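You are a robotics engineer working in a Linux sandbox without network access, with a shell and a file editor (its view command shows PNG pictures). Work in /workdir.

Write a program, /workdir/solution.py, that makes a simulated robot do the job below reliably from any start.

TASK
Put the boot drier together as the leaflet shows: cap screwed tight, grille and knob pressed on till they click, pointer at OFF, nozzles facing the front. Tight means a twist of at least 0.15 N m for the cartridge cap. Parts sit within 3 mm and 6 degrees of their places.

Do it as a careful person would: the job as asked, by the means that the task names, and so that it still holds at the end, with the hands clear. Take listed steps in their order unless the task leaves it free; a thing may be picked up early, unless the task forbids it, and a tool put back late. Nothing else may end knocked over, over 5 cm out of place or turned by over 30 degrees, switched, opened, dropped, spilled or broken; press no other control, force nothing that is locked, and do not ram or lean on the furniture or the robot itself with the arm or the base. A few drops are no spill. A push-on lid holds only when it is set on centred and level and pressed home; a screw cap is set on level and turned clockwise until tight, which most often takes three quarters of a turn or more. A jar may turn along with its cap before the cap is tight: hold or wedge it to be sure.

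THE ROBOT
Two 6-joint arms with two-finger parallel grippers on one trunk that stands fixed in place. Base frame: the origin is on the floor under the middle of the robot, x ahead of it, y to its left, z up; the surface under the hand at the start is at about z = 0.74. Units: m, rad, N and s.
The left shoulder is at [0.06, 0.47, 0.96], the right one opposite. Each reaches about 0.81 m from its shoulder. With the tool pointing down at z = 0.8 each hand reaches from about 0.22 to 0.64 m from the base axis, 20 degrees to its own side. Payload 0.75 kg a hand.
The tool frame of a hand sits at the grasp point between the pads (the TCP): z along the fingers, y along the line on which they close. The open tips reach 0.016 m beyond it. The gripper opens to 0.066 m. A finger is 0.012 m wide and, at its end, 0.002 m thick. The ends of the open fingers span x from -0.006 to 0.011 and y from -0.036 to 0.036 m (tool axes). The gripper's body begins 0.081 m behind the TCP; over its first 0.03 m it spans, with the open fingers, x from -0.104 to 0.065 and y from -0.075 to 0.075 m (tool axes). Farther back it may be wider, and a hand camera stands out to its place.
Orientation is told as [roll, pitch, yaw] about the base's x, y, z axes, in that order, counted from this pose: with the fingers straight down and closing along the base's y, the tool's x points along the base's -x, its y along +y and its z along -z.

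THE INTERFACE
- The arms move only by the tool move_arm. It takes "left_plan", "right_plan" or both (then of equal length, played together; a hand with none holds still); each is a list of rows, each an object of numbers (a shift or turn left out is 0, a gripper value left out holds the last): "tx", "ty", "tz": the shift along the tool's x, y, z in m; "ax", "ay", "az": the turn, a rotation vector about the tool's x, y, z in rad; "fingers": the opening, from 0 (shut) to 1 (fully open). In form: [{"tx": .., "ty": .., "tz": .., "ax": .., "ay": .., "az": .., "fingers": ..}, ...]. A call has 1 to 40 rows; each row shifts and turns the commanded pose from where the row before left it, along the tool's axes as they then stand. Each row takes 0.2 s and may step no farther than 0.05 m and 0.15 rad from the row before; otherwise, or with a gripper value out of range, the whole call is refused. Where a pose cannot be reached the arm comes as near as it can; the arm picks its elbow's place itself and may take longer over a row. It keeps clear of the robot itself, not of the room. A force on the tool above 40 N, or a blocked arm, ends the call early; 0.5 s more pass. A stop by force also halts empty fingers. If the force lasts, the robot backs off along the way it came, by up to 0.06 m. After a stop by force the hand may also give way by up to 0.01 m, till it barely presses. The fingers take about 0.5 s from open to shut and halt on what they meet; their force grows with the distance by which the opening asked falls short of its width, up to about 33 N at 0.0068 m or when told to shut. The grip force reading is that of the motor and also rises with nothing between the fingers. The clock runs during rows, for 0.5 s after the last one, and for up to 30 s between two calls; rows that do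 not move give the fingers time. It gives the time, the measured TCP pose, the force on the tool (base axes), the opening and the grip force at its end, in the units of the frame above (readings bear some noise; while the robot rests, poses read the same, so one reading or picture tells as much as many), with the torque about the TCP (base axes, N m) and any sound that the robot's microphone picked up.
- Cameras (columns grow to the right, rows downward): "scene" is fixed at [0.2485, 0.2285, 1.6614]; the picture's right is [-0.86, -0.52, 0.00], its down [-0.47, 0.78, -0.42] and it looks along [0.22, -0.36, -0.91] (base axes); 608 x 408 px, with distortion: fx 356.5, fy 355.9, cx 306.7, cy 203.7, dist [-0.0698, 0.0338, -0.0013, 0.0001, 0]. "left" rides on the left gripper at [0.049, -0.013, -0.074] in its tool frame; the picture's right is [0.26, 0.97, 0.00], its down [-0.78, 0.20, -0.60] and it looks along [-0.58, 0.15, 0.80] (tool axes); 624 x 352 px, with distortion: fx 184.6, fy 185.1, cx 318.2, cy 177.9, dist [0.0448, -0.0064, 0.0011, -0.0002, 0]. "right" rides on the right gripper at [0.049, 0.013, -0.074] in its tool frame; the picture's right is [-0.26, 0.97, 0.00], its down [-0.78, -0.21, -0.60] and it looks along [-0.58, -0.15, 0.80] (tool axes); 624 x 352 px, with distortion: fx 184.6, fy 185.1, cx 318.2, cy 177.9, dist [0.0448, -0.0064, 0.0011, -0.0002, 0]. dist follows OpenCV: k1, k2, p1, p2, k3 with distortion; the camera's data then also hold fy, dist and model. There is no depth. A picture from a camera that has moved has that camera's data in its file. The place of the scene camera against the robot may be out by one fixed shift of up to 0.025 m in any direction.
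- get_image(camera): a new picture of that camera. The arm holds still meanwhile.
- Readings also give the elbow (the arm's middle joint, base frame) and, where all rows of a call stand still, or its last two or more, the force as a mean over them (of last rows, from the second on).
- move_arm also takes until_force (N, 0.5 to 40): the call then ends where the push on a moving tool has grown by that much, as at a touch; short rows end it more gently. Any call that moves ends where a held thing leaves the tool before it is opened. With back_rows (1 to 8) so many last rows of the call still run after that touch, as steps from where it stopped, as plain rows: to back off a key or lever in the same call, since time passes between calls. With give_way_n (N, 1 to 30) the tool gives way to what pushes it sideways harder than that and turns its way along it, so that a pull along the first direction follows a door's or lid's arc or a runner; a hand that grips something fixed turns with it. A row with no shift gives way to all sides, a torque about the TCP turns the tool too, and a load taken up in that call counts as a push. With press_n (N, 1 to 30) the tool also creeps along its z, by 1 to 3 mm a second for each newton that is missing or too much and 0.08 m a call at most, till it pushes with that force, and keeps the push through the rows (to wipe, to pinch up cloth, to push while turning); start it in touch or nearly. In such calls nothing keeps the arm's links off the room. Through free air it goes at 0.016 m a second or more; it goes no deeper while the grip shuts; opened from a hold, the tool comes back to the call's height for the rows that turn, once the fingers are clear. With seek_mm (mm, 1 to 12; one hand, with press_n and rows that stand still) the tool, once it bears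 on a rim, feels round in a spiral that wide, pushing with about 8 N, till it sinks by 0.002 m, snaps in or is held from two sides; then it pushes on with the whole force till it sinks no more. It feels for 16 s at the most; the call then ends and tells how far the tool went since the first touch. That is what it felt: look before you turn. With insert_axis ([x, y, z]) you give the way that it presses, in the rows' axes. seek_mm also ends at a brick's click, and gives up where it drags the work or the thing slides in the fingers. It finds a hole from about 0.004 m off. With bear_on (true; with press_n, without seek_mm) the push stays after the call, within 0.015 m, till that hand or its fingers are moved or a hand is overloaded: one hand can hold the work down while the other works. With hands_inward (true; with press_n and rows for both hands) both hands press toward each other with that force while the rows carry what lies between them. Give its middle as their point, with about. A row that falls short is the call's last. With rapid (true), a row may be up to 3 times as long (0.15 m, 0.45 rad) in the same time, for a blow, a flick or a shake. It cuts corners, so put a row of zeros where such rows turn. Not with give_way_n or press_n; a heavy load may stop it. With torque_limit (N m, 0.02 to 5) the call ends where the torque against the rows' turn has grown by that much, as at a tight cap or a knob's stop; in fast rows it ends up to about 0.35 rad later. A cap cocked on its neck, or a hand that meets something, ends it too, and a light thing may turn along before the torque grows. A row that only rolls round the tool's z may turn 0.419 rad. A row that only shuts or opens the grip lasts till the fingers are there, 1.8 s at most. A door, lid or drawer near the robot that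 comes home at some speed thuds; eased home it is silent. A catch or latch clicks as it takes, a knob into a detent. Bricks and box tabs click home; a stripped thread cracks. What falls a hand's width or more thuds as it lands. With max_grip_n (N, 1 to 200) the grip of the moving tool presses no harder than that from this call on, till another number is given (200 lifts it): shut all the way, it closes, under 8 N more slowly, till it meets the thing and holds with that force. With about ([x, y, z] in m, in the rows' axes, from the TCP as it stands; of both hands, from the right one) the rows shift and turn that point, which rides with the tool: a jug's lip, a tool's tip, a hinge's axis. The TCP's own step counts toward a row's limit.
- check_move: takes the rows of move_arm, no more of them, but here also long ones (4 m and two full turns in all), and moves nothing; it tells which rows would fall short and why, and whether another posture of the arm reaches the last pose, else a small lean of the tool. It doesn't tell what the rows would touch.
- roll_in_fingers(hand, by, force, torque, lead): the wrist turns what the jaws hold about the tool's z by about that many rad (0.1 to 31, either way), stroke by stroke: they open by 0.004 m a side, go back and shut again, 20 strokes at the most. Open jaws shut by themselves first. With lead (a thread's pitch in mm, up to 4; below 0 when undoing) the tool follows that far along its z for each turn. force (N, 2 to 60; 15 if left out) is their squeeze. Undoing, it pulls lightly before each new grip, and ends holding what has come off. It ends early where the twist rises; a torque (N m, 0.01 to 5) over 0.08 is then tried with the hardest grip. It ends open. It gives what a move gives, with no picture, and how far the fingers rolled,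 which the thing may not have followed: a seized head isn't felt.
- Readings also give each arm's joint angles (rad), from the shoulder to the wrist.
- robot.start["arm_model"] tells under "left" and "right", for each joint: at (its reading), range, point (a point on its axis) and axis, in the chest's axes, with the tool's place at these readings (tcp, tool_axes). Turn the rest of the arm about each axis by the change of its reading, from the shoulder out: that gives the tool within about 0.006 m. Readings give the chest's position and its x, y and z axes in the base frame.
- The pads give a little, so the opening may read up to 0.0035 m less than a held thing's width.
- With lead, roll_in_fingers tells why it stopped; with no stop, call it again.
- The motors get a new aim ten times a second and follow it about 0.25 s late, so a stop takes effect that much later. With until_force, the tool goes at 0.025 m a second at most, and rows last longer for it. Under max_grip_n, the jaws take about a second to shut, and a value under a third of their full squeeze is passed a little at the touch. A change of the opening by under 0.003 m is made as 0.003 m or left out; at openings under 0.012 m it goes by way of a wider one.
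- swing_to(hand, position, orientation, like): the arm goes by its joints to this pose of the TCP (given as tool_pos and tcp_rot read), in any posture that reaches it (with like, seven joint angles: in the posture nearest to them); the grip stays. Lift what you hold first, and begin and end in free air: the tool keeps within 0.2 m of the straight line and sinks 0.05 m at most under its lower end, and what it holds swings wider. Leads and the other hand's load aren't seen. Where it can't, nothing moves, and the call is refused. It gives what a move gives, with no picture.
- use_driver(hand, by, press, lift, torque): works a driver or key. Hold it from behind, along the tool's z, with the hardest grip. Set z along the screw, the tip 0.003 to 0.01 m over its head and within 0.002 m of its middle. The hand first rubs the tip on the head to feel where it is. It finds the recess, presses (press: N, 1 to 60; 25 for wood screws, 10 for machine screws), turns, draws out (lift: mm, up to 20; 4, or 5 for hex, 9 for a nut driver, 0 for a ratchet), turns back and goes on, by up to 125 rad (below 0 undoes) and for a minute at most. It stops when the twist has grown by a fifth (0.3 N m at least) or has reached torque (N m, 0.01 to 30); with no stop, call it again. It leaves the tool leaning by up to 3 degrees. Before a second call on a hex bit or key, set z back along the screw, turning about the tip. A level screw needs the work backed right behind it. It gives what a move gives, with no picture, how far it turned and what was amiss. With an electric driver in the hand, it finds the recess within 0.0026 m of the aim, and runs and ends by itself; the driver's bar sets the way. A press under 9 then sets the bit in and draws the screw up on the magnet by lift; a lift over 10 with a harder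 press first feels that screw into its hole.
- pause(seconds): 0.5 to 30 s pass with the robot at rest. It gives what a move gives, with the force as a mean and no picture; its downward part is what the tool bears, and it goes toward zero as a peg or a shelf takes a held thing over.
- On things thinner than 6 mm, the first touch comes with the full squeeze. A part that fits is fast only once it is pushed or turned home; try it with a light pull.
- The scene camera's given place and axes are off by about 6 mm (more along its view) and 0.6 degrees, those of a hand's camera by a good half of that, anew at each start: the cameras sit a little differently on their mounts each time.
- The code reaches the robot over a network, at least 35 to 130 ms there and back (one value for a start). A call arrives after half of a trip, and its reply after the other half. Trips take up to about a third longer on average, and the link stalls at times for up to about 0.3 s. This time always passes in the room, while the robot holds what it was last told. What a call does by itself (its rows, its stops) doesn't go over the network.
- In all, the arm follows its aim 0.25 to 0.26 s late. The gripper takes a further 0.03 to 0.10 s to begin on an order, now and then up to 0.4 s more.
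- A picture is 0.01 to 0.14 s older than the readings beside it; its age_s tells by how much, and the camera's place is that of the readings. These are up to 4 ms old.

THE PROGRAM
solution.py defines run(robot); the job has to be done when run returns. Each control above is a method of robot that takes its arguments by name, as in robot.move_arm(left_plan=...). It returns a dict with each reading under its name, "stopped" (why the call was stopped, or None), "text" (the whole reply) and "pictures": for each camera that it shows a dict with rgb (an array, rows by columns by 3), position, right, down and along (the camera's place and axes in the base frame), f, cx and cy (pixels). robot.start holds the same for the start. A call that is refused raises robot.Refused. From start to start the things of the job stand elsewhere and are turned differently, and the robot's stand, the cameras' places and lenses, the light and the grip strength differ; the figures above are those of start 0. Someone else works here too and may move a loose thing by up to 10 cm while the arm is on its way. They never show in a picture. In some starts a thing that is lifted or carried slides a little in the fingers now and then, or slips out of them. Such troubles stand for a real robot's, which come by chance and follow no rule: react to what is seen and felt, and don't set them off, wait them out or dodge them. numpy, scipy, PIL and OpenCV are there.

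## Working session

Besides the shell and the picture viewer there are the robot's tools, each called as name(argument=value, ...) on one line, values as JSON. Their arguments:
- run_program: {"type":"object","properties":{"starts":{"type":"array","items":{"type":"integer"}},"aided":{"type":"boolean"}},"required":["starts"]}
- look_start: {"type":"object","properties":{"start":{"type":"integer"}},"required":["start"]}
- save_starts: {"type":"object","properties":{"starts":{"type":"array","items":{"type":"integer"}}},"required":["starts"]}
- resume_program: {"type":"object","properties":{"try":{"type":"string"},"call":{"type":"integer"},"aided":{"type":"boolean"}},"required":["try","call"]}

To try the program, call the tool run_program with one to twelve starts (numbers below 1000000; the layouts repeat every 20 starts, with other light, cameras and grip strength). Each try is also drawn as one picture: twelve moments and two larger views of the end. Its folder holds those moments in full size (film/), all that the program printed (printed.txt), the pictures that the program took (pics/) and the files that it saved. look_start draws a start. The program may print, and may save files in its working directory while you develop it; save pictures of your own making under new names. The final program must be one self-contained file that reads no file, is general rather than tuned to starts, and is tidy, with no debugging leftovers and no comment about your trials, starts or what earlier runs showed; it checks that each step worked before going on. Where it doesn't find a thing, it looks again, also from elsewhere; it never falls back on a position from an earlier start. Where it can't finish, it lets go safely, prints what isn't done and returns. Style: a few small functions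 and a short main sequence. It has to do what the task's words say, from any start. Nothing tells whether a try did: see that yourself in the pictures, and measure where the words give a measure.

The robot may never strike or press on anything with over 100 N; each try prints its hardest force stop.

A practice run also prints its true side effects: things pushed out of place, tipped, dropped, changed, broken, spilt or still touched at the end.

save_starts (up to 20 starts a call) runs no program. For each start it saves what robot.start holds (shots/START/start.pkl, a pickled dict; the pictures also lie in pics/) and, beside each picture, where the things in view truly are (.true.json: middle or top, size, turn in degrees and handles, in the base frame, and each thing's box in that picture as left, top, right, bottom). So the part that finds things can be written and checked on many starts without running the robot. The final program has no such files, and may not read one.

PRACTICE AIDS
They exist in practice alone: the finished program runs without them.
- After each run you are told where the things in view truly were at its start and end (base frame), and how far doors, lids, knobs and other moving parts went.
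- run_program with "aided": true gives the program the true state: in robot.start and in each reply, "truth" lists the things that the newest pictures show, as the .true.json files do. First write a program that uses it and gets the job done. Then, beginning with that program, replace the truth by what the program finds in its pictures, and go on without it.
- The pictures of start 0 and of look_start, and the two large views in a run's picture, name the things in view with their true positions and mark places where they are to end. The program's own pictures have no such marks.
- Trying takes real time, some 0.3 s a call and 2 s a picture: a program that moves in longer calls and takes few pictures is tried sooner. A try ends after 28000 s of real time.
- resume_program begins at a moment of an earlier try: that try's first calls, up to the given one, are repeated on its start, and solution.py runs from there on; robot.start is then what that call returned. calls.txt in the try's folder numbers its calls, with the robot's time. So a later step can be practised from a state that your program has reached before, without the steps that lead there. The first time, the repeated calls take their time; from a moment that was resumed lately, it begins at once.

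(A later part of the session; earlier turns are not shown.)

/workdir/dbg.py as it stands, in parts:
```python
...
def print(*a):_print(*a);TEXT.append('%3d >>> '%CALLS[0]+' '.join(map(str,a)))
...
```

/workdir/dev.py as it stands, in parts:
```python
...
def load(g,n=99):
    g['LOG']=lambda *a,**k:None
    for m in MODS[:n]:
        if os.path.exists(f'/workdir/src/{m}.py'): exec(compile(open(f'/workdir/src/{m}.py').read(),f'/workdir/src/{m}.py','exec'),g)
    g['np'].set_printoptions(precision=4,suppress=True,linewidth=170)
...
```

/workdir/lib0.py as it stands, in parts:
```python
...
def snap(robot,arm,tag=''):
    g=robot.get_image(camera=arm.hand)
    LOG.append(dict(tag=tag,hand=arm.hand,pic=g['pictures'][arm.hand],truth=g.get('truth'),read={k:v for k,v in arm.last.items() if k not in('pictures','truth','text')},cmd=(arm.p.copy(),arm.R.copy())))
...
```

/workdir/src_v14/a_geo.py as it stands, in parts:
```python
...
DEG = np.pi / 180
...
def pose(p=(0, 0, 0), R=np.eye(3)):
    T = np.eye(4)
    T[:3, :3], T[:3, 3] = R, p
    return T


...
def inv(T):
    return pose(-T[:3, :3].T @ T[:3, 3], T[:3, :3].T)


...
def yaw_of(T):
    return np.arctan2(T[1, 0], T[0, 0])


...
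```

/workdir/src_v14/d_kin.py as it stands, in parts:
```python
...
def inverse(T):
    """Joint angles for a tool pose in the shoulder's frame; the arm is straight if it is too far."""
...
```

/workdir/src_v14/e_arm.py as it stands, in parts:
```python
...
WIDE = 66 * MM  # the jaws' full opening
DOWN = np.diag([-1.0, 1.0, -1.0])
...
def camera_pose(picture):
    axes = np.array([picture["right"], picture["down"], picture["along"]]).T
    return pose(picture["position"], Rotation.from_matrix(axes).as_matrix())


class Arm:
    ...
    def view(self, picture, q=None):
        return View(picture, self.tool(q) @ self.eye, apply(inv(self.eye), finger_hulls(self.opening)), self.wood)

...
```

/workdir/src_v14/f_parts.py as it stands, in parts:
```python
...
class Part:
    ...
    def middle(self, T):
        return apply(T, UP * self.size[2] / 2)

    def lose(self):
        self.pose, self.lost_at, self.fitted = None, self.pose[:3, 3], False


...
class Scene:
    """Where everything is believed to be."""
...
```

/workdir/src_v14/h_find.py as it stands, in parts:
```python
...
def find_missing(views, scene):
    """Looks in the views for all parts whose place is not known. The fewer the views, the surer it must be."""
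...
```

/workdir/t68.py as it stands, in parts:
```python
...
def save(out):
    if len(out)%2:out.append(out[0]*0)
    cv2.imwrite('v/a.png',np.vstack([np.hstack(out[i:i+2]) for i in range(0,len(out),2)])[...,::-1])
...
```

```bash
cd /workdir && sed -n 261,483p src/i_job.py
```

```text
        seat = BIAS(arm, seat)  #D
        rim = raised(seat, part.depth)
        insist(arm, arm.settle(raised(rim, 3 * MM), raised(rim, 12 * MM), (0.8 * MM, 4 * MM), arm.held[:3, 3]))
        if found_way_in(arm, scene, rim):
            if not part.fastening:
                lower(arm, seat)
            if part.fastening or height(arm, seat) < part.depth / 2:
                return seat
    raise Trouble("the " + part.name + " doesn't go in")


# ---------------------------------------------------------------- fastening

TWIST = 0.25  # N m; the cap is tight from 0.15 on


def press(arm, forces):
    """Presses down harder each time till something clicks."""
    for force in forces:
        if not arm.clicked:
            arm.push(force, 6)
            LOG('   press', force, arm.tool()[:3, 3] * 1000, arm.reply[arm.hand + '_wrist_force'], arm.clicked)  #D
    arm.push(2)


def straighten(arm, scene):
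    """Turns the held part, loose in its place, till it points the right way."""
    for _ in range(3):
        home, now = sight_seat(arm, scene) @ arm.held, arm.tool() @ arm.held
        askew = yaw_of(inv(home) @ now)
        LOG('   askew %.1f' % (askew / DEG), fm(inv(home) @ now))  #D
        if abs(askew) < 1.5 * DEG or arm.clicked:
            return
        arm.nudge(now @ flat(0, 0, -askew) @ inv(arm.held))


def press_on_top(arms, scene, part):
    """Presses the loose part with shut fingertips on its middle; gives the arm that did it."""
    arm, grip = Planner(arms, scene, part).pressing()
    LOG('   on top', arm.hand, grip.desc)  #D
    make_way(arms, scene, arm)
    travel(arm, scene, arm.joints(backed(part.pose @ grip.pose, 50 * MM)))
    if not in_place(arm, scene, part, high=2 * MM, turn=(2 if part.turns == 1 else 4) * DEG):
        raise Trouble("the " + part.name + " doesn't sit right for pressing")
    T, arm.clicked = part.pose @ grip.pose, False
    arm.jaws(0)
    insist(arm, arm.settle(T, raised(T, 10 * MM), (1.2 * MM, 3 * MM), TIP))
    LOG('   from', arm.tool()[:3, 3] * 1000)  #D
    press(arm, (14, 22, 30))
    if not arm.clicked:
        arm.line(raised(arm.tool(), -16 * MM), 3 * MM, touching=True)
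        LOG('   shove', arm.tool()[:3, 3] * 1000, arm.reply[arm.hand + '_wrist_force'], arm.clicked)  #D
    arm.line(backed(T))
    arm.jaws(WIDE)
    return arm


def click_home(arms, arm, scene):
    """Presses the part on till it clicks: in the grip as hard as that holds, then from above."""
    part = arm.part
    for forces in ([6], [12]) if part.shape is KNOB else ([14, 22, 30],):
        if not arm.clicked:
            straighten(arm, scene)
            press(arm, forces)
    let_go(arm)
    if not arm.clicked:
        part.pose = scene.drier @ part.place
        arm = press_on_top(arms, scene, part)
    if not arm.clicked:
        in_place(arm, scene, part)
        raise Trouble("the " + part.name + " doesn't click")
    return arm


def stroke(arm, scene, part, angle):
    """Takes a new hold on the cap, looking for it if the last hold failed, and turns it clockwise."""
    for _ in range(3):
        if not arm.holds(arm.grip):
            draw_back(arm)
            part.pose = sight_drier(arm.look(), scene, part, part.pose) @ part.place
        start = part.pose @ flat(0, 0, angle / 2) @ arm.grip.pose
        arm.jaws(arm.grip.width + 14 * MM)
        arm.follow([arm.joints(raised(start, 10 * MM))])
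        arm.settle(start, raised(start, 10 * MM), (1.5 * MM, 3.5 * MM))
        arm.jaws(0)
        if arm.holds(arm.grip):
            return arm.roll(angle, TWIST if angle > 0 else 4 * TWIST)
    raise Trouble("the fingers don't get hold of the " + part.name)


def screw_tight(arm, scene, seat):
    """Turns the cap till it stands up to the twist in two holds; a cap that doesn't get down is undone."""
    part, arm.part = arm.part, None
    part.pose, part.amiss = seat @ arm.held, True
    turned, stops = arm.roll(STROKE / 2, TWIST) if seat[2, 2] < -np.cos(2.5 * DEG) else (0, 0)
    for _ in range(9):
        if stops < 2:
            turn, stopped = stroke(arm, scene, part, 0.4 if stops else STROKE)
            turned, stops = turned + turn, (stops + 1) * stopped
    draw_back(arm)
    if not (in_place(arm, scene, part) and stops == 2):
        for _ in range(min(int(turned / STROKE) + 2, 5)):
            stroke(arm, scene, part, -STROKE)
        draw_back(arm)
        in_place(arm, scene, part)
        part.amiss = False
        raise Trouble("the " + part.name + " doesn't screw down")
    part.amiss = False


def fit_part(arms, arm, scene):
    """Puts the held part in its place, fastens it, and checks it."""
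    part, arm.clicked, arm.thud = arm.part, False, False
    seat = insert(arm, scene)
    if part.fastening == "screw":
        screw_tight(arm, scene, seat)
    elif part.fastening == "click":
        part.amiss = not in_place(click_home(arms, arm, scene), scene, part, turn=6 * DEG)
    else:
        let_go(arm)
        if arm.thud:
            part.lose()
        if arm.thud or not in_place(arm, scene, part):
            raise Trouble("the " + part.name + " is not in its place")
    part.pose, part.fitted = scene.drier @ part.place, True


# ---------------------------------------------------------------- the job

def put_aside(arm, scene):
    """Stands the held part on a free place of the bench."""
    insist(arm, arm.line(raised(arm.tool(), arm.part.depth + 20 * MM)))
    planner, here = Planner([arm], scene, arm.part), arm.tool() @ arm.held
    for spot in planner.free_poses():
        cost, goal = planner.leaving(arm, arm.grip, spot)
        if cost < 3 and planner.passable(arm, arm.grip, raised(here, -20 * MM), goal):
            return set_down(arm, scene, goal)


def free_hand(arm, scene):
    """Puts down what the hand holds, and draws it back from what it is near."""
    if arm.part:
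        with contextlib.suppress(Trouble):
            put_aside(arm, scene)
    if arm.part:
        arm.push(4)
        let_go(arm)
    if min(room(arm, arm.q, scene.blocks(), arm.opening)) < 20 * MM:
        arm.jaws(arm.opening + 6 * MM)
        arm.line(backed(arm.tool(), 50 * MM))


def carry_out(arms, scene, carry, twins):
    """Takes a part, and fits it or stands it on the bench."""
    arm, part, attempt = carry.arm, carry.part, carry.part.pose @ carry.grip.pose
    LOG(part.name, arm.hand, carry.grip.desc, 'cost %.1f' % carry.cost, 'to', np.r_[carry.goal[:3, 3] * 1000, yaw_of(carry.goal) / DEG])  #D
    part.failed.append((arm.hand, attempt))
    fallen = not upright(part.pose)
    make_way(arms, scene, arm)
    take(arm, scene, part, carry.grip)
    if on_drier(carry.goal):
        twin = min(twins, key=lambda twin: norm(apply(scene.drier, twin.place[:3, 3]) - carry.goal[:3, 3]))
        twin.place, part.place = part.place, inv(scene.drier) @ carry.goal
        fit_part(arms, arm, scene)
    else:
        set_down(arm, scene, carry.goal)
    part.failed.pop()
    if fallen:
        part.lose()


def assemble(arms, scene, name):
    """Fits the parts of that name; after a mishap it frees the hands, looks for what is lost, and goes on."""
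    for _ in range(12):
        parts = [part for part in scene.parts if part.name == name and not (part.fitted or part.amiss)]
        if not parts:
            return
        if any(part.pose is None for part in parts):
            search(arms, scene, [])
        if any(part.pose is None for part in parts):
            raise Trouble("the " + name + " is not to be found")
        SNAP(arms, scene)  #D
        carry = next_carry(arms, scene, parts)
        if not carry.arm:
            scene.mark_area()
            carry = next_carry(arms, scene, parts)
        if not carry.arm:
            raise Trouble("there is no way to get the " + name + " to its place")
        try:
            carry_out(arms, scene, carry, parts)
        except Trouble as trouble:
            print("Trying again:", trouble)
            SNAP(arms, scene)  #D
            for arm in arms:
                free_hand(arm, scene)
            search(arms, scene, [])
    raise Trouble("the " + name + " could not be fitted")


def withdraw(arm, scene):
    """Leaves the hand empty and clear of everything."""
    for _ in range(3):
        with contextlib.suppress(Trouble):
            free_hand(arm, scene)
            return make_way([arm], scene)


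def run(robot):
    robot = Spy(robot)  #D
    arms, scene = [Arm(robot, hand) for hand in ("left", "right")], Scene()
    try:
        survey(arms, scene)
        for name in dict.fromkeys(part.name for part in scene.parts):
            assemble(arms, scene, name)
    except (Trouble, ValueError) as trouble:  # ValueError: a fit without a solution
        print("Stopped:", trouble)
        LOG(__import__('traceback').format_exc())  #D
    finally:  #D
        DUMP(arms, scene)  #D
    for arm in arms:
        withdraw(arm, scene)
    undone = [part.name for part in scene.parts if not part.fitted or part.amiss]
    print("Not done: " + ", ".join(undone) if undone else "The boot drier is put together.")
```

```bash
cd /workdir && python3 -c "
from PIL import Image
fs=['runs/043_start312/pics/%s.png'%n for n in ('313_right','317_right','319_right','329_right','332_right','335_right')]
W=Image.new('RGB',(1248,1056))
for i,f in enumerate(fs):
    W.paste(Image.open(f).convert('RGB'),((i%2)*624,(i//2)*352))
W.save('v312.png')
"; tail -32 runs/043_start312/calls.txt; cat dev.py; cat dbg.py; cat sab.py
```

```text
263 542.3 s move_arm
264 542.4 s get_image
265 544.8 s move_arm
266 546.0 s move_arm
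267 548.9 s move_arm
268 549.0 s get_image
269 554.4 s move_arm
270 555.4 s move_arm
271 558.8 s move_arm
272 558.8 s get_image
273 560.5 s move_arm
274 560.6 s get_image
275 562.4 s move_arm
276 562.4 s get_image
277 564.5 s move_arm
278 564.5 s get_image
279 567.1 s move_arm
280 568.2 s move_arm
281 569.8 s move_arm
282 571.8 s move_arm
283 573.4 s move_arm
284 575.9 s move_arm
285 578.9 s move_arm
286 580.7 s move_arm
287 580.7 s get_image
288 584.1 s move_arm
289 585.1 s move_arm
290 585.1 s get_image
291 591.0 s move_arm
292 591.9 s move_arm
293 592.0 s get_image
294 625.3 s move_arm
import pickle,time,sys,glob,json,os,re
MODS=['a_geo','b_shapes','c_view','d_kin','e_arm','f_parts','g_plan','h_find','i_job']
def load(g,n=99):
    g['LOG']=lambda *a,**k:None
    for m in MODS[:n]:
        if os.path.exists(f'/workdir/src/{m}.py'): exec(compile(open(f'/workdir/src/{m}.py').read(),f'/workdir/src/{m}.py','exec'),g)
    g['np'].set_printoptions(precision=4,suppress=True,linewidth=170)
def build(n,extra):
    s=''.join(open(f'/workdir/src/{m}.py').read().rstrip('\n')+'\n\n' for m in MODS[:n])
    if not extra:s=''.join(l for l in s.splitlines(True) if not l.rstrip().endswith('#D')).rstrip('\n')+'\n'
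    for e in extra: s+='\n'+open('/workdir/'+e).read()
    open('/workdir/solution.py','w').write(s)
if __name__=='__main__': build(int(sys.argv[1]),sys.argv[2:])
import pickle,time
CALLS=[0];PICS=[];TEXT=[];TRUE={};T0=time.time()
np.set_printoptions(precision=1,suppress=True,linewidth=170)
def fm(T):x=untwist(T);return np.r_[x[:3]*1000,x[3:]/DEG].round(1)
def LOG(*a,pic=None):
    if pic:
        v,p,T,tag=pic;PICS.append(dict(tag=tag,name=p.name,pic=v.picture,cam=v.camera,fingers=v.fingers,T=T,call=CALLS[0]));a+=('#%d'%(len(PICS)-1),)
    TEXT.append('%3d '%CALLS[0]+' '.join(map(str,a)))
def DUMP(arms,scene):
    open('log.txt','w').write('\n'.join(TEXT)+'\n')
    st=[{k:v for k,v in a.__dict__.items() if k in('mount','offsets','tweak','eye','wood','hand','shoulder')} for a in arms]
    pickle.dump(PICS,open('log.pkl','wb'));pickle.dump((st,scene.drier,scene.leaflet,scene.stand,START),open('state.pkl','wb'))
    pickle.dump(SNAPS,open('snap.pkl','wb'))
    print('calls',CALLS[0],'real %.0f s'%(time.time()-T0),'cpu %.0f'%time.process_time(),'MB',__import__('resource').getrusage(0).ru_maxrss//1024)
START=[];SNAPS={}
def SNAP(arms,scene):
    A=[{k:v for k,v in a.__dict__.items() if k not in('robot','reply','part','grip')} for a in arms]
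    for a,d in zip(arms,A):d['part']=a.part and scene.parts.index(a.part);d['gripd']=a.grip and dict(a.grip.__dict__)
    SNAPS[CALLS[0]]=pickle.loads(pickle.dumps(dict(arms=A,scene={k:v for k,v in scene.__dict__.items() if k!='parts'},parts=[{k:getattr(p,k) for k in('pose','place','fitted','lost_at','failed')} for p in scene.parts])))
_print=print
def print(*a):_print(*a);TEXT.append('%3d >>> '%CALLS[0]+' '.join(map(str,a)))
class Spy:
    def __init__(s,r):s.r=r;s.start=r.start;s.Refused=r.Refused
    def __getattr__(s,n):
        def f(**kw):
            r=getattr(s.r,n)(**kw);CALLS[0]+=1
            if n!='get_image':
                x=[l for l in r['text'].split('\n') if 'out of reach' in l or not l.startswith(('t:','left','right','chest','stops so far'))]
                if x:LOG('      [%s]'%n,' / '.join(x)[:300])
            return r
        return f
VIEWS=[]
def SEARCH(v,arms,scene):
    SNAP(arms,scene);VIEWS.append(dict(call=CALLS[0],pic=v.picture,cam=v.camera,fingers=v.fingers,wood=v.wood));pickle.dump(VIEWS,open('views.pkl','wb'))
def BIAS(arm,seat):return seat
_take=take;ARMED=[];RNG=[];PICK=[]
def take(arm,scene,part,grip):
    _take(arm,scene,part,grip)
    if not RNG:
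        RNG.append(np.random.default_rng(int(abs(arm.q.sum())*1e6)));PICK.extend(RNG[0].choice(DROP,NDROP,replace=False))
    if part.name in PICK:PICK.remove(part.name);ARMED.append(1)
_send=Arm.send
def send(self,rows,**o):
    if ARMED and self.part:
        ARMED.clear();k=min(int(RNG[0].integers(4,11)),len(rows)-1);rows=[dict(r) for r in rows[:k+3]]
        rows[k]['fingers']=min(1,(self.opening+0.012)/WIDE);print('SABOTAGE',self.part.name,'row',k)
        _send(self,rows);_send(self,[{'fingers':0.},{'tz':0.}])
        return 'sabotage'
    return _send(self,rows,**o)
Arm.send=send
DROP=['filter','cartridge','cap','knob','air duct','drip catcher','brace','shoe nozzle'];NDROP=2
```

View /workdir/v312.png

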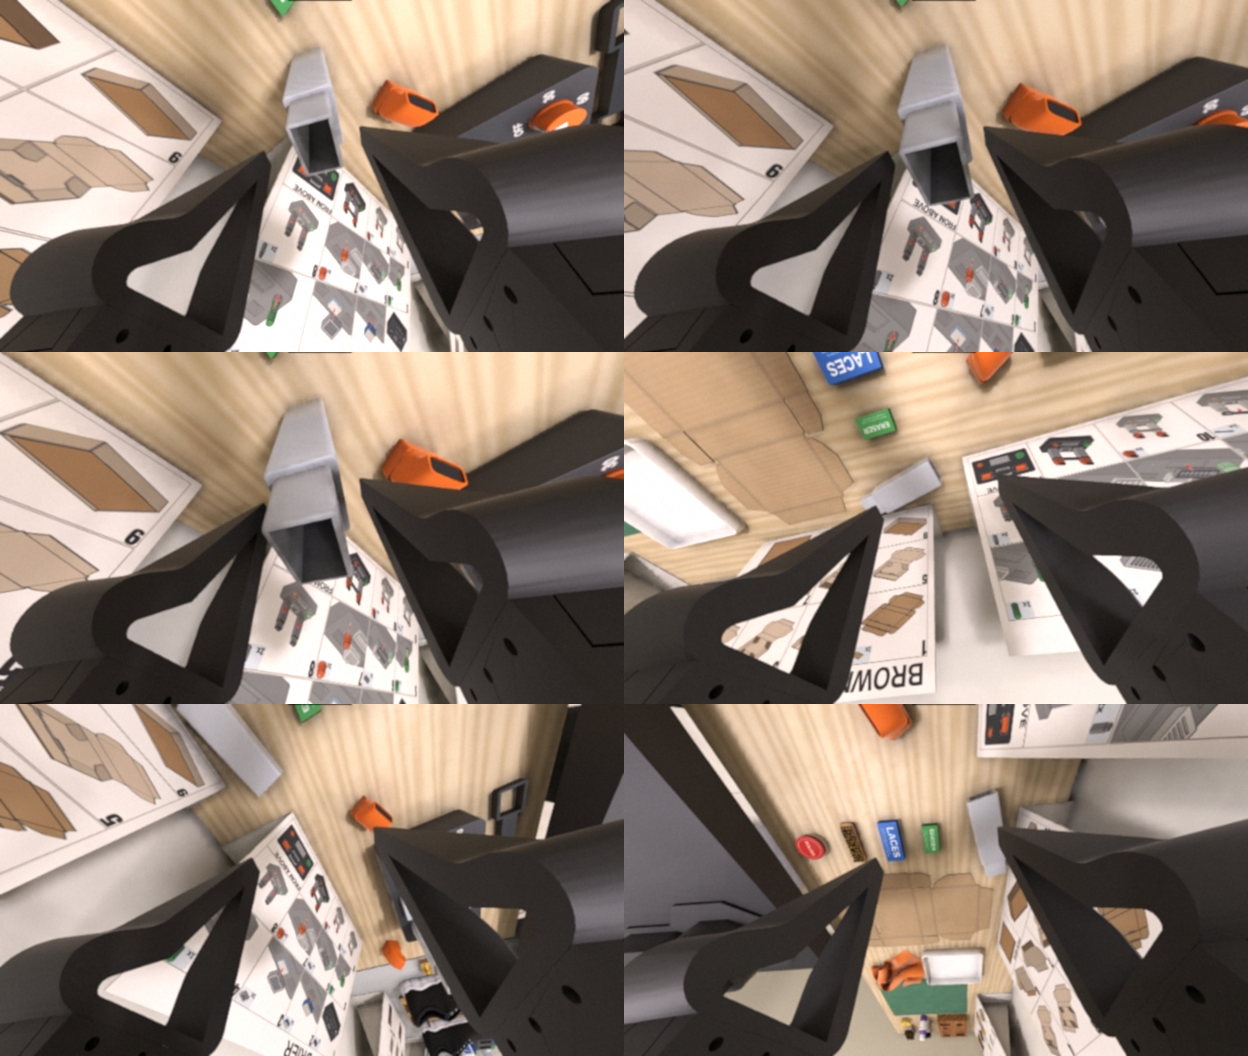

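```bash
cd /workdir && python3 dev.py 9 dbg.py && cat lg.py && cat t66.py | head -50 && grep -l "snap.pkl" *.py | head -20
```

```text
import sys,re
# lg.py RUN name [regex to hide]
L=open(f'/workdir/runs/{sys.argv[1]}/log.txt').read().split('\n');on=False;hide=sys.argv[3] if len(sys.argv)>3 else r' (at|sight|settle) '
for l in L:
    if re.match(r' *\d+ \w.* (left|right) angle',l):on=re.search(sys.argv[2],l[:20])
    if on and not re.search(hide,l):print(re.sub(r' +',' ',l).replace('[ ','[').replace(' ]',']').replace('; the commanded pose is now the measured one',';M').replace('(the readings are from after the stop)','')[:210])
from dev import *
load(globals(),9)
# RUN:picno ... draws the model edges on the picture
out=[]
for a in sys.argv[1:]:
    run,k=a.split(':');P=pickle.load(open(f'runs/{run}/log.pkl','rb'))[int(k)]
    v=View(P['pic'],P['cam'],P['fingers']);part=[p for p in parts_in_order() if p.name==P['name']][0]
    im=cv2.resize(np.asarray(P['pic']['rgb']),None,fx=2,fy=2,interpolation=cv2.INTER_CUBIC)
    pts,_=v.edge_points(part.shape,P['T'])
    uv=v.pixels(apply(P['T'],pts))*2+0.5
    for u in uv: cv2.circle(im,tuple(map(int,np.rint(u))),1,(0,255,255),-1)
    c=np.clip(uv.mean(0),[310,200],[1248-310,704-200]).astype(int)
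    im=im[c[1]-200:c[1]+200,c[0]-310:c[0]+310].copy()
    cv2.putText(im,a,(4,16),0,0.5,(255,255,0));out.append(im)
if len(out)%2:out.append(out[0]*0)
cv2.imwrite('v/a.png',np.vstack([np.hstack(out[i:i+2]) for i in range(0,len(out),2)])[...,::-1])
dbg.py
res.py
solution.py
t29.py
t35.py
t43.py
```

run_program(starts=[312])

```text
start 312: the program ran to its end; ended at 769 s after 383 calls; force stops 0; side effects: none; picture: runs/044_start312/film.png
truly, at the start (base frame, m): boot drier base middle [0.365, 0.065, 0.775], turned -90.0 degrees; pleated air filter middle [0.213, 0.252, 0.75], turned -95.0 degrees; scent cartridge middle [0.226, 0.184, 0.765], turned 123.0 degrees; drip catcher middle [0.319, -0.168, 0.749], turned -99.0 degrees; air duct middle [0.488, 0.191, 0.819], turned 68.0 degrees; shoe nozzle middle [0.485, 0.285, 0.774], turned -122.0 degrees; air duct middle [0.501, -0.229, 0.819], turned -115.0 degrees; shoe nozzle middle [0.435, -0.133, 0.774], turned -61.0 degrees; duct brace middle [0.218, 0.03, 0.747], turned -88.0 degrees; filter grille middle [0.324, 0.322, 0.747], turned -168.0 degrees; cartridge cap middle [0.375, 0.248, 0.753], turned -76.0 degrees; timer knob middle [0.226, -0.154, 0.75], turned -156.0 degrees; suede brush middle [0.318, -0.315, 0.749], turned -90.0 degrees; spare laces middle [0.395, -0.315, 0.748], turned -90.0 degrees; blue lace strap middle [0.365, 0.437, 0.757], turned -90.0 degrees; yellow lace strap middle [0.405, 0.437, 0.757], turned -90.0 degrees
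truly, at the end (base frame, m): boot drier base middle [0.365, 0.065, 0.775], turned -90.0 degrees; pleated air filter middle [0.404, 0.065, 0.799], turned 90.0 degrees; drip catcher middle [0.325, 0.065, 0.802], turned 90.0 degrees; air duct middle [0.405, 0.145, 0.853], turned -90.0 degrees; shoe nozzle middle [0.403, 0.145, 0.947], turned -90.0 degrees; air duct middle [0.406, -0.015, 0.853], turned -90.0 degrees; shoe nozzle middle [0.403, -0.015, 0.947], turned -90.0 degrees; duct brace middle [0.406, 0.065, 0.906], turned 90.0 degrees; filter grille middle [0.405, 0.065, 0.808], turned 90.0 degrees; cartridge cap middle [0.325, 0.162, 0.814], turned 142.0 degrees; timer knob middle [0.321, -0.032, 0.811], turned -92.0 degrees; tongue of the washed left trainer middle [0.362, 0.552, 0.828], turned to -0.0 degrees (shut 0.0, open 50.0); green lace strap middle [0.245, 0.437, 0.757], turned -90.0 degrees; white lace strap middle [0.285, 0.437, 0.757], turned -90.0 degrees; red lace strap middle [0.325, 0.437, 0.757], turned -90.0 degrees; brown box left front ear middle [0.26, -0.417, 0.741], turned to -0.0 degrees (shut 90.0, open 0.0)
truly, parts that move: tongue of the washed left trainer turns from 0 (shut) to 50 (open) degrees: -0 at the start, -0 to -0 on the way, -0 at the end; brown box left front ear turns from 90 (shut) to 0 (open) degrees: -0 at the start, -0 to -0 on the way, -0 at the end; brown box wall top turns from 90 (shut) to 0 (open) degrees: -0 at the start, -0 to -0 on the way, -0 at the end; brown box left back ear turns from 90 (shut) to 0 (open) degrees: 0 at the start, 0 to 0 on the way, 0 at the end; brown box left lid wing turns from 90 (shut) to 0 (open) degrees: 0 at the start, 0 to 0 on the way, 0 at the end
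calls 380 real 1140 s cpu 122 MB 305
The boot drier is put together.
```

```bash
cd /workdir && cat runs/044_start312/printed.txt && python3 lg.py 044_start312 'air duct' | head -70; cat t43.py; cat res.py | head -30
```

```text
calls 380 real 1140 s cpu 122 MB 305
The boot drier is put together.
229 air duct left angle 0 w 28 h 140 aside 0 ahead 0 lean 0 open 43 cost 0.0 to [-80. 40.1 34. 0.]
230 arrive [1. 1.1 -1.]
232 arrive [-2.6 -1.4 -1.4]
241 shut 27.2 of 27.5
243 arrive [2.4 -0.8 0.3]
244 held 0.51 350 [-0.1 0.2 0.3 -0.2 0.3 -0.] slid 0.73 336 [-0.4 -0. -5.6 -0. -0. 0.3] !SLID #50
244 drier 0.84 391 [-0.6 -0.6 0.3 0.2 0.1 0.]
246 held 0.73 336 [0. -0. 0. -0. 0. 0.] slid 0.73 336 [0. -0. 0. 0. -0. 0.1] #51
246 drier 0.85 399 [-0.5 -0.6 0.3 0.1 0.1 0.]
250 dip [-0.2 0.6 -3.9] [0.8, -2.1, 4.7]
252 lower 0.1 [4.4, -2.2, 16.6]
255 drier 0.86 561 [-0.7 -0.4 0.5 0.3 0.2 -0.1]
255 after 0.84 228 [0.3 -0.6 0.2 -0.3 0. 0.] other 0.85 228 [0.4 -1.2 0.1 -0.5 0. -0.1] #52
255 air duct right angle 0 w 36 h 110 aside 0 ahead 0 lean 8 open 52 cost 0.2 to [80. 40.1 34. 180.]
256 arrive [0.9 -0.2 0.6]
258 arrive [-0.9 -3. 0.4]
267 shut 35.2 of 36.0
269 arrive [-0.5 -1.6 7.3]
270 held 0.59 525 [-0. 0.2 0.4 -0.1 0.1 -0.8] slid 0.60 524 [-0. 0.2 0.4 -0.1 0.1 -0.8] #57
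270 drier 0.68 457 [-0.1 0.7 1.1 -0. 0.4 -0.2]
272 held 0.61 527 [-0.1 0.1 0.1 -0. -0. 0.] slid 0.61 527 [-0.1 0.1 0.1 -0. -0. 0.] #58
272 drier 0.68 498 [0.1 0.7 1.8 0.5 0.2 -0.]
278 dip [0. 0.4 -4.] [0.1, 0.9, 2.4]
280 lower -0.1 [7.3, 7.0, 14.0]
283 drier 0.66 610 [0.1 0.3 0.7 0.2 -0.3 0.1]
283 after 0.62 304 [-0.2 -0.3 0.3 0.4 0.1 -0.1] other 0.61 305 [-0.5 -0.2 0.2 0.5 0.2 -0.3] #59
from dev import *
load(globals(),9)
for r in ['020_start71','024_start112','025_start120','025_start127','019_start78']:
    L=open(f'runs/{r}/log.txt').read().split('\n');c=[int(l[:3]) for l in L if 'not in the fingers' in l][0]
    print(r,c,[l for l in L if ' angle ' in l and int(l[:3])<c][-1])
    try:
        S=pickle.load(open(f'runs/{r}/snap.pkl','rb'));k0=max(k for k in S if k<c)
        for p0,p1 in zip(S[k0]['parts'],S[c]['parts']):
            if p1['lost_at'] is not None:print('   from',p0['pose'][:3,3]*1000,'lost at',p1['lost_at']*1000)
    except Exception as e:print(e)
    for l in open(f'runs/{r}/calls.txt'):
        m=re.match(r'\s*(\d+)',l)
        if m and c-3<=int(m[1])<=c:print('     ',l[:200].rstrip())
# python3 res.py RUN CALL script  -> solution.py that resumes
from dev import *
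import base64,zlib
run,call,script=sys.argv[1],int(sys.argv[2]),sys.argv[3]
if os.path.exists(f'runs/{run}/snap.pkl'):S=pickle.load(open(f'runs/{run}/snap.pkl','rb'))[call]
else:
    st,drier,leaf,stand,_=pickle.load(open(f'runs/{run}/state.pkl','rb'));S=dict(arms=st,scene=dict(leaflet=leaf,stand=stand),parts=[])
build(9,['dbg.py','x0.py',script])
open('solution.py','a').write('\nimport base64\nSTATE=pickle.loads(base64.b64decode(%r))\n'%base64.b64encode(pickle.dumps(S)))
```

```bash
cd /workdir && cat x0.py; cat t35.py; sed -n 1,162p src/e_arm.py
```

```text
def revive(robot,S):
    arms=[]
    for s in S['arms']:
        a=object.__new__(Arm);a.robot=robot;a.part=None;a.held=None;a.width=0;a.clicked=False;a.way=np.zeros(6);a.lead=np.zeros(6);a.aim=None
        a.__dict__.update(s);a.side=1 if a.hand=='left' else -1;a.note(robot.start)
        if a.aim is None:a.aim=a.q
        a.grip=object.__new__(Grip);a.grip.__dict__.update(s.get('gripd') or {})
        arms.append(a)
    scene=Scene();scene.__dict__.update(S['scene'])
    for p,d in zip(scene.parts,S['parts']):p.__dict__.update(d)
    for a in arms:
        if a.part is not None:a.part=scene.parts[a.part]
    return arms,scene
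from dev import *
import numpy as np
np.set_printoptions(precision=0,suppress=True,linewidth=200)
for run in sorted(glob.glob('runs/02[345]_*')):
    if not os.path.exists(run+'/snap.pkl'):continue
    load(globals(),2) if 'Shape' not in globals() else None
    np.set_printoptions(precision=0,suppress=True,linewidth=200)
    S=pickle.load(open(run+'/snap.pkl','rb'))
    for c,s in S.items():
        for a in s['arms']:
            if (np.abs(a['lead'])>[0.02,0.05,0.05,0.03,0.04,0.03]).any():print(run[5:],c,a['hand'],'lead',a['lead']*1000,'aim-q',(a['aim']-a['q'])*1000,'q',a['q']*100)

# ---------------------------------------------------------------- an arm

BENCH = 0.74
WIDE = 66 * MM  # the jaws' full opening
DOWN = np.diag([-1.0, 1.0, -1.0])
PLAY = np.array([5, 31, 13, 5, 6.5, 6]) * 1e-3  # how far each joint's aim can move before friction yields


def upheld(q):
    """The aim that holds the arm at q against its own weight."""
    return q - [0, 0.024 * np.sin(q[1] + CRANK) + 0.008, 0.005, 0, 0, 0]


def camera_pose(picture):
    axes = np.array([picture["right"], picture["down"], picture["along"]]).T
    return pose(picture["position"], Rotation.from_matrix(axes).as_matrix())


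class Arm:
    """One arm: its calibration, its hand camera, and moves that make up for the joints' friction."""

    def __init__(self, robot, hand):
        start = robot.start
        self.robot, self.hand, self.side = robot, hand, 1 if hand == "left" else -1
        self.shoulder = pose(np.add(start["arm_model"][hand]["point"][1], start["chest position"]))
        self.part, self.grip, self.held, self.wood = None, None, None, np.zeros(2)
        self.clicked, self.thud = False, False
        self.note(start)
        self.aim, self.way = self.q, np.zeros(6)
        self.mount, self.offsets, self.tweak = raised(self.shoulder, -BENCH), np.zeros(6), np.eye(4)
        self.eye = inv(self.shoulder @ forward(self.q)) @ camera_pose(start["pictures"][hand])
        self.locate_eye(start["pictures"][hand])

    def note(self, reply):
        R = Rotation.from_euler("xyz", reply[self.hand + "_tcp_rot"]).as_matrix() @ DOWN
        self.q = inverse(inv(self.shoulder) @ pose(reply[self.hand + "_tool_pos"], R))
        self.opening, self.reply = reply[self.hand + "_opening"], reply
        self.clicked |= any(sound in str(reply.get("heard")) for sound in ("snap", "click"))
        self.thud |= "thud" in str(reply.get("heard"))

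    def tool(self, q=None):
        return self.mount @ forward((self.q if q is None else q) + self.offsets) @ self.tweak

    def joints(self, T):
        return inverse(inv(self.mount) @ T @ inv(self.tweak)) - self.offsets

    def picture(self):
        return self.robot.get_image(camera=self.hand)["pictures"][self.hand]

    def view(self, picture, q=None):
        return View(picture, self.tool(q) @ self.eye, apply(inv(self.eye), finger_hulls(self.opening)), self.wood)

    def look(self):
        return self.view(self.picture())

    def locate_eye(self, picture):
        """Finds where the camera really sits on the hand, from the fingers in its picture."""
        view, marks, told = View(picture, np.eye(4)), finger_marks(self.opening), inv(self.eye)
        shifts = lattice(span(12 * MM, MM), span(12 * MM, MM), span(27 * MM, 1.5 * MM))
        fit = best_fit(view, marks, likely_poses([view], marks, [told], shifts, blur=1.0),
                       [4 * MM, 4 * MM, 8 * MM] + [0.3 * DEG] * 3, expected=told, pivot=self.eye)
        if fit.score > 0.6:
            self.eye = inv(fit.pose)

    def calibrate(self, sightings):
        """Fits the arm's errors to sightings of the drier: (joint angles, camera pose, weight)."""
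        spread = np.array([0.04] * 6 + [1, 1, 0.006, 0.008, 0.008, 1] + [0.0015] * 3 + [0.004] * 3)
        level = flat(*self.mount[:2, 3], yaw_of(self.mount), self.shoulder[2, 3] - BENCH)
        noise = np.diag([0.4 * MM] * 3 + [0.0015] * 3) ** 2
        roots = [np.linalg.cholesky(np.linalg.inv(np.linalg.inv(w + np.eye(6)) + noise)).T for _, _, w in sightings]

        def misfit(x):
            self.offsets, self.mount, self.tweak = x[:6], level @ twist(x[6:12]), twist(x[12:])
            return np.concatenate([x / spread] + [root @ untwist(self.tool(q) @ self.eye @ inv(camera))
                                                  for (q, camera, _), root in zip(sightings, roots)])
        misfit(least_squares(misfit, np.zeros(18), loss="soft_l1", f_scale=2, x_scale=spread.clip(0, 0.05)).x)

    def send(self, rows, **options):
        """Plays the rows; tells why they were stopped, if they were."""
        for k in range(0, len(rows), 40):
            try:
                self.note(self.robot.move_arm(**{self.hand + "_plan": rows[k:k + 40]}, **options))
            except self.robot.Refused as refusal:
                raise Trouble("a move was refused: " + str(refusal))
            if self.reply["stopped"] or "out of reach" in self.reply["text"]:
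                return self.reply["stopped"] or "out of reach"

    def follow(self, path, step=35 * MM, touching=False, **options):
        """Goes through the joint angles of the path, each joint's aim leading by its play.

        Unless it may be touching something, it reckons the aims anew from where the joints come to rest.
        """
        aims, q, lead = [self.aim], self.q, self.aim - upheld(self.q)
        for goal in path:
            moves = np.abs(goal - q) > 0.8e-3
            self.way = np.where(moves, np.sign(goal - q), self.way)
            lead = np.where(moves, self.way * PLAY / 2, lead)
            if np.abs(upheld(q) + lead - aims[-1]).max() > 3e-3:
                aims += between(aims[-1], upheld(q) + lead, 35 * MM, 0.12)
            before, q = q, np.where(moves, goal, q)
            aims += between(aims[-1], upheld(q) + lead, step, min(0.12, 6 * step))
        stopped = self.send(rows_through([forward(aim) for aim in aims + aims[-1:]]), **options)
        LOG('      arrive', (self.tool()[:3, 3] - self.tool(q)[:3, 3]) * 1000) if step > 0.02 else 0  #D
        if stopped or np.abs(q - self.q).max() > 0.08:
            self.lost_aim()
            return stopped
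        share = np.where(np.abs(self.q - before) < 0.8e-3, 0.35, 0.5)  # less for a joint that stuck
        self.aim = np.where(moves & (not touching), upheld(self.q) + self.way * PLAY * share, aims[-1])

    def lost_aim(self):
        """Reckons the aim anew after the robot has changed it by itself."""
        self.aim = self.q if "now the measured one" in self.reply["text"] else upheld(self.q) + self.way * PLAY / 2

    def line(self, T, step=8 * MM, **options):
        """Moves the tool straight to T."""
        here = self.tool()
        x = untwist(inv(here) @ T)
        parts = int(norm(x[:3]) / max(step, 8 * MM)) + 1
        return self.follow([self.joints(here @ twist(x * (k + 1) / parts)) for k in range(parts)], step, **options)

    def nudge(self, T):
        """A small move to T, with the joints' aims leading as they did before."""
        path = between(self.q, self.joints(T), 8 * MM, 0.05)
        path, self.aim = [self.q] + path + path[-1:], self.aim + path[-1] - self.q
        self.send(rows_through([forward(q) for q in path]))

    def miss(self, T, point=np.zeros(3)):
        """How far a point that rides with the tool is from where it would be with the tool at T."""
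        return apply(self.tool(), point) - apply(T, point)

    def settle(self, T, back, within, point=np.zeros(3)):
        """Comes to T; while it misses by more than within (sideways, up), it comes again from back."""
        stopped = self.line(T, 5 * MM)
        for _ in range(4):
            miss = self.miss(T, point)
            LOG('    settle', miss * 1000)  #D
            if stopped or norm(miss[:2]) < within[0] and abs(miss[2]) < within[1]:
                break
            stopped = self.follow([self.joints(back), self.joints(T)], 6 * MM)
        return stopped

    def push(self, force, rows=3, **options):
        """Lets the robot press straight down with that force."""
        self.send([{"tz": 0.0}] * rows, press_n=force, insert_axis=(-self.tool()[2, :3]).tolist(), **options)
        self.lost_aim()

    def roll(self, angle, torque):
        """Turns the wrist till the twist grows by torque; gives how far it went, and whether the twist stopped it."""
        before, count = self.q[5], int(abs(angle) / 0.085) + 1
        stopped = self.send([{"az": angle / count}] * count + [{"tz": 0.0}], torque_limit=torque)
        self.aim, self.way[5] = self.aim + np.eye(6)[5] * angle, np.sign(angle)
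        if stopped:
            self.lost_aim()
        LOG('   stroke %.2f' % (self.q[5] - before), self.tool()[:3, 3] * 1000, self.reply[self.hand + '_torque'], self.reply[self.hand + '_wrist_force'], '%.1f' % (self.opening / MM))  #D
        return self.q[5] - before, "torque" in str(stopped)

    def jaws(self, opening):
        self.send([{"fingers": float(np.clip(opening / WIDE, 0, 1))}, {"tz": 0.0}])

    def holds(self, grip):
        return -4.5 * MM < self.opening - grip.width < 3 * MM
```

```bash
cd /workdir && sed -n 100,224p src/h_find.py; cat runs/043_start312/pics/329_right.json | head -c 900
```

```text
    score, T = surest(agreement(views, LEAFLET, T, [6 * MM, 6 * MM, MM, 0.003, 0.003, 0.03], screens) for T in likely)
    LOG('leaflet %.2f' % score, T[:2, 3] * 1000)  #D
    return T if score > 0.36 else flat(0, 0.13)


def colour_space(views, scene):
    """For every cell above the bench, how grey, green and orange it looks from all sides."""
    cells = lattice(*AREA, np.arange(17) * LAYER).astype(np.float32)
    total, count = 0, 0.3
    for view in views:
        behind = view.shows(apply(inv(view.camera), apply(scene.drier, DECK)))
        vivid = view.colour_maps().max(2, initial=0, where=[False, True, True])
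        weight = view.clear() * np.maximum(1 - behind, vivid)
        image = np.dstack([view.colour_maps() * weight[..., None], weight])
        seen = in_batches(lambda some: view.lookup(image, some), cells, 20000)
        total, count = total + seen[:, :3], count + seen[:, 3:]
    return (total / count).reshape(len(AREA[0]), len(AREA[1]), -1, 3)


def coloured_like(space, part, rest):
    """For every place on the bench: how well the part, resting so, matches the colours, and at which turn."""
    body, ways = apply(rest, part.shape.samples(48)), circle(1, 0, n=16)
    half = np.abs(body).max(0) + 12 * MM
    rim = np.clip(ways * half * 1.25, -half, half)
    points, weights = np.r_[body, rim], np.r_[np.full(len(body), 0.6 / len(body)), np.full(len(rim), -0.4 / len(rim))]
    padded = np.pad(space[..., part.shape.colour], [(40, 40), (40, 40), (0, 0)])
    yaws, (nx, ny) = part.yaws(rest), space.shape[:2]
    merit = np.zeros((len(yaws), nx, ny), np.float32)
    for layer, yaw in zip(merit, yaws):
        for (i, j, k), weight in zip(np.rint(points @ rot(2, yaw).T / [CELL, CELL, LAYER]).astype(int), weights):
            layer += weight * padded[40 + i:40 + i + nx, 40 + j:40 + j + ny, np.clip(k, 0, space.shape[2] - 1)]
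    return merit.max(0).ravel(), yaws[merit.argmax(0)].ravel()


def match(views, part, T, rest, screens):
    """How well the part, resting so near T, fits the views, and its pose; it may be aslant, but not sunk in."""
    lowest = part.middle(T)[2] - (4 if on_drier(T) else 8) * MM
    for _ in range(2 * (on_drier(T) or not upright(T))):
        _, T = agreement(views, part.shape, T, [4 * MM] * 3 + [0.1] * 3, screens, inv(rest), (6, 4, 3, 2))
    score, T = agreement(views, part.shape, T, [2 * MM, 2 * MM, MM, 0.005, 0.005, 0.1], screens, inv(rest))
    return score * (part.middle(T)[2] > lowest and apply(T, part.shape.triangles)[..., 2].min() > -7 * MM), T


def find_on_bench(views, space, scene, part, rest):
    """How sure it is that the part rests so on a free piece of the bench, and its likeliest pose there."""
    places, screens = lattice(*AREA, [0]), scene.screens(part)
    merit, yaws = coloured_like(space, part, rest)
    merit[scene.elbow_room(places, part) < part.size.min() / 2 - 4 * MM] = -1
    long = np.abs(apply(rest, part.corners)[:, :2]).max() > 0.07
    turns = lattice(span(6 * DEG, 2 * DEG), [0, np.pi]).sum(1) if long else part.yaws(rest)
    best, shifts = (0, None), lattice(*[span(12 * MM, 2 * MM)] * 2, [0])
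    for _ in range(8):
        k = merit.argmax()
        if 0.4 + merit[k] > max(0.5, best[0] + 0.35):
            guesses = [flat(*places[k, :2], yaws[k] + turn) @ rest for turn in turns]
            near = best_views(views, part.shape, guesses[0], screens, 4)
            for T in likely_poses(near, part.shape, guesses, shifts, screens, keep=2):
                score, T = match(near, part, T, rest, screens)
                best = surest([best, (score * min(1, 0.4 + merit[k]) * (1 if abs(T[0, 3]) < 0.34 else 0.7), T)])
        merit[norm(places - places[k]) < 25 * MM] = -1
    return best


def colour_at(views, colour, places, screens):
    """How much each place shows that colour in the views that see it, from -1 to 1."""
    seen = np.array([view.sees(places, screens) for view in views])
    likeness = [view.lookup(cv2.blur(view.colour_maps()[..., colour], (5, 5)), places) for view in views]
    return (seen * likeness).sum(0) / np.maximum(seen.sum(0), 1)


def find_among(views, scene, part, guesses, shifts, rest=np.eye(4)):
    """How sure it is that the part is at one of the guesses, shifted in one of these ways, and its pose."""
    screens, crown = scene.screens(part), part.middle(guesses[0]) + UP * 0.7 * part.middle(rest)[2]
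    shifts = shifts[colour_at(views, part.shape.colour, crown + shifts, screens) > 0]
    if not len(shifts):
        return 0, None
    amid = np.median(shifts, 0)
    guesses = [pose(amid) @ T for T in guesses]
    near = best_views(views, part.shape, guesses[0], screens, 4)
    likely = likely_poses(near, part.shape, guesses, shifts - amid, keep=8, blur=2.5, cull=False)
    return surest(match(near, part, T, rest, screens) for T in likely)


def find_fallen(views, space, scene, part):
    """Finds of a lost part as it may have fallen: into its place, or any way up on whatever is near."""
    home, spots = scene.drier @ part.place, lattice(*[span(0.17, 4 * MM)] * 2, [0]) + part.lost_at * [1, 1, 0]
    spots = spots[(norm((spots - part.lost_at)[:, :2]) < 0.17) & (apply(inv(scene.leaflet), spots)[:, 1] < -10 * MM)]
    spots[:, 2] = scene.ground(spots)
    sunk = lattice(*[span(6 * MM, 2 * MM)] * 2, np.arange(0, part.depth + 3 * MM, 2 * MM))
    finds = [find_among(views, scene, part, [home], sunk)] if norm((home[:3, 3] - part.lost_at)[:2]) < 0.1 else []
    for rest in part.rests:
        guesses = [flat(0, 0, yaw) @ rest for yaw in part.yaws(rest)[::1 + (part.shape is DUCT)]]
        score, T = surest([find_among(views, scene, part, guesses, spots, rest),
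                           find_on_bench(views, space, scene, part, rest)])
        doubtful = rest[2, 2] < -0.9 and score < 0.72  # a plain underside is easily matched
        finds.append((0 if doubtful else 0.9 * score, T))
    return finds


def best_way_up(views, scene, part, T, finds):
    """Of the finds at the place of T, the pose that accounts for the most edges."""
    def evidence(other):
        fits = [Fit(view, part.shape, other, [2 * MM] * 3 + [0.02] * 3, screens, (3, 2, 2)) for view in near]
        LOG('    way up', (other[:3, 2] * 100).round(), [(round(fit.score, 2), fit.count) for fit in fits])  #D
        return sum(fit.count * (fit.score - 0.4) for fit in fits)

    screens = scene.screens(part)
    near = best_views(views, part.shape, T, screens, 4)
    return max((other for score, other in finds if score and norm(part.middle(other) - part.middle(T)) < 15 * MM),
               key=evidence)


def find_missing(views, scene):
    """Looks in the views for all parts whose place is not known. The fewer the views, the surer it must be."""
    space, needed = colour_space(views, scene), max(0.47, 0.7 - 0.03 * len(views))
    for part in sorted(scene.parts, key=lambda part: -part.size.prod()):
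        if part.pose is None:
            finds = [find_on_bench(views, space, scene, part, np.eye(4))]
            if part.lost_at is not None and (finds[0][0] < needed or part.lost_at[2] > 5 * MM):
                finds += find_fallen(views, space, scene, part)
            score, T = surest(finds)
            if score > needed:
                part.pose, part.lost_at = best_way_up(views, scene, part, T, finds), None
            T = T if part.pose is None else part.pose  #D
            LOG('  find', part.name, '%.2f' % score, T is not None and np.r_[part.middle(T) * 1000, T[:3, 2] * 100].round(), (np.array([f[0] for f in finds]) * 100).astype(int), pic=T is not None and len(finds) > 1 and (views[-1], part, T, 'find'))  #D
{"position": [0.4523, -0.207, 1.096], "right": [0.2434, 0.9697, 0.0188], "down": [0.7803, -0.2073, 0.59], "along": [0.5761, -0.129, -0.8072], "f": 184.6, "cx": 318.2, "cy": 177.9, "fy": 185.1, "dist": [0.0448, -0.0064, 0.0011, -0.0002, 0], "model": "radial", "age_s": 0.04}
```

```bash
cd /workdir && cat > t70.py <<'EOF'
from dev import *
load(globals(),9)
from PIL import Image
def offline(run,call):
    S=pickle.load(open(f'runs/{run}/snap.pkl','rb'));call=max(k for k in S if k<=call);S=S[call]
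    arms=[]
    for s in S['arms']:
        a=object.__new__(Arm);a.__dict__.update(s);a.part=None;a.grip=None;arms.append(a)
    scene=Scene();scene.__dict__.update(S['scene'])
    for p,d in zip(scene.parts,S['parts']):p.__dict__.update(d)
    return arms,scene
def pic(run,n):
    d=json.load(open(f'runs/{run}/pics/{n}.json'));d['rgb']=np.array(Image.open(f'runs/{run}/pics/{n}.png').convert('RGB'));return d
if __name__=='__main__':
    LOG=lambda *a,**k:print(*a)
    arms,scene=offline('044_start312',255);a=arms[1]
    print('sides',scene.sides,'front',scene.front,'leaflet',scene.leaflet[:2,3],yaw_of(scene.leaflet)/DEG,'stand',scene.stand[:2,3],yaw_of(scene.stand)/DEG)
    for p in scene.parts:print(p.name,p.fitted,p.pose[:3,3])
    T0=pose([0.3397,-0.2447,1.0689],DOWN)
    told=pose([0.049,0.013,-0.074],Rotation.from_matrix(np.array([[-0.26,0.97,0],[-0.78,-0.21,-0.6],[-0.58,-0.15,0.8]]).T).as_matrix())
    told[:3,:3]=Rotation.from_matrix(a.eye[:3,:3]).as_matrix()
    views=[]
    for n in('329_right','332_right','335_right'):
        P=pic('043_start312',n);q=inverse(inv(a.shoulder)@camera_pose(P)@inv(told));a.opening=WIDE
        views.append(a.view(P,q))
    part=[p for p in scene.parts if p.name=='air duct' and not p.fitted][0]
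    part.lose();part.lost_at=np.array([0.28,0.13,0.05])
    find_missing(views,scene)
    print(part.pose,part.middle(part.pose))
    pickle.dump(part.pose,open('p312.pkl','wb'))
EOF
python3 t70.py
```

```text
sides (-0.33, 0.35) front 0.0187392650254051 leaflet [0.0464 0.1963] 0.10733837016078815 stand [ 0.0601 -0.1945] 0.03673083075851681
filter True [0.     0.0401 0.05  ]
grille True [0.     0.0401 0.0603]
cartridge True [-0.097 -0.04   0.03 ]
cap True [-0.097  -0.04    0.0605]
drip catcher True [ 0.     -0.04    0.0535]
knob True [ 0.0972 -0.044   0.061 ]
air duct False [ 0.2943  0.1366 -0.0003]
air duct True [-0.08    0.0401  0.034 ]
brace False [ 0.0355 -0.1471 -0.0001]
shoe nozzle False [-0.2189  0.1224  0.    ]
shoe nozzle False [ 0.1971  0.0733 -0.0004]
    way up [97. 24.  3.] [(0.82, 126), (0.76, 119), (0.95, 99)]
  find air duct 0.65 [386. 218.  17.  97.  24.   3.] [31 33 34 33 44 64 36 46 38 37 30 38 46 38 33 30]
[[-0.2379 -0.0315  0.9708  0.309 ]
 [ 0.9709  0.022   0.2386  0.1992]
 [-0.0289  0.9993  0.0253  0.0151]
 [ 0.      0.      0.      1.    ]] [0.3862 0.2182 0.0171]
```

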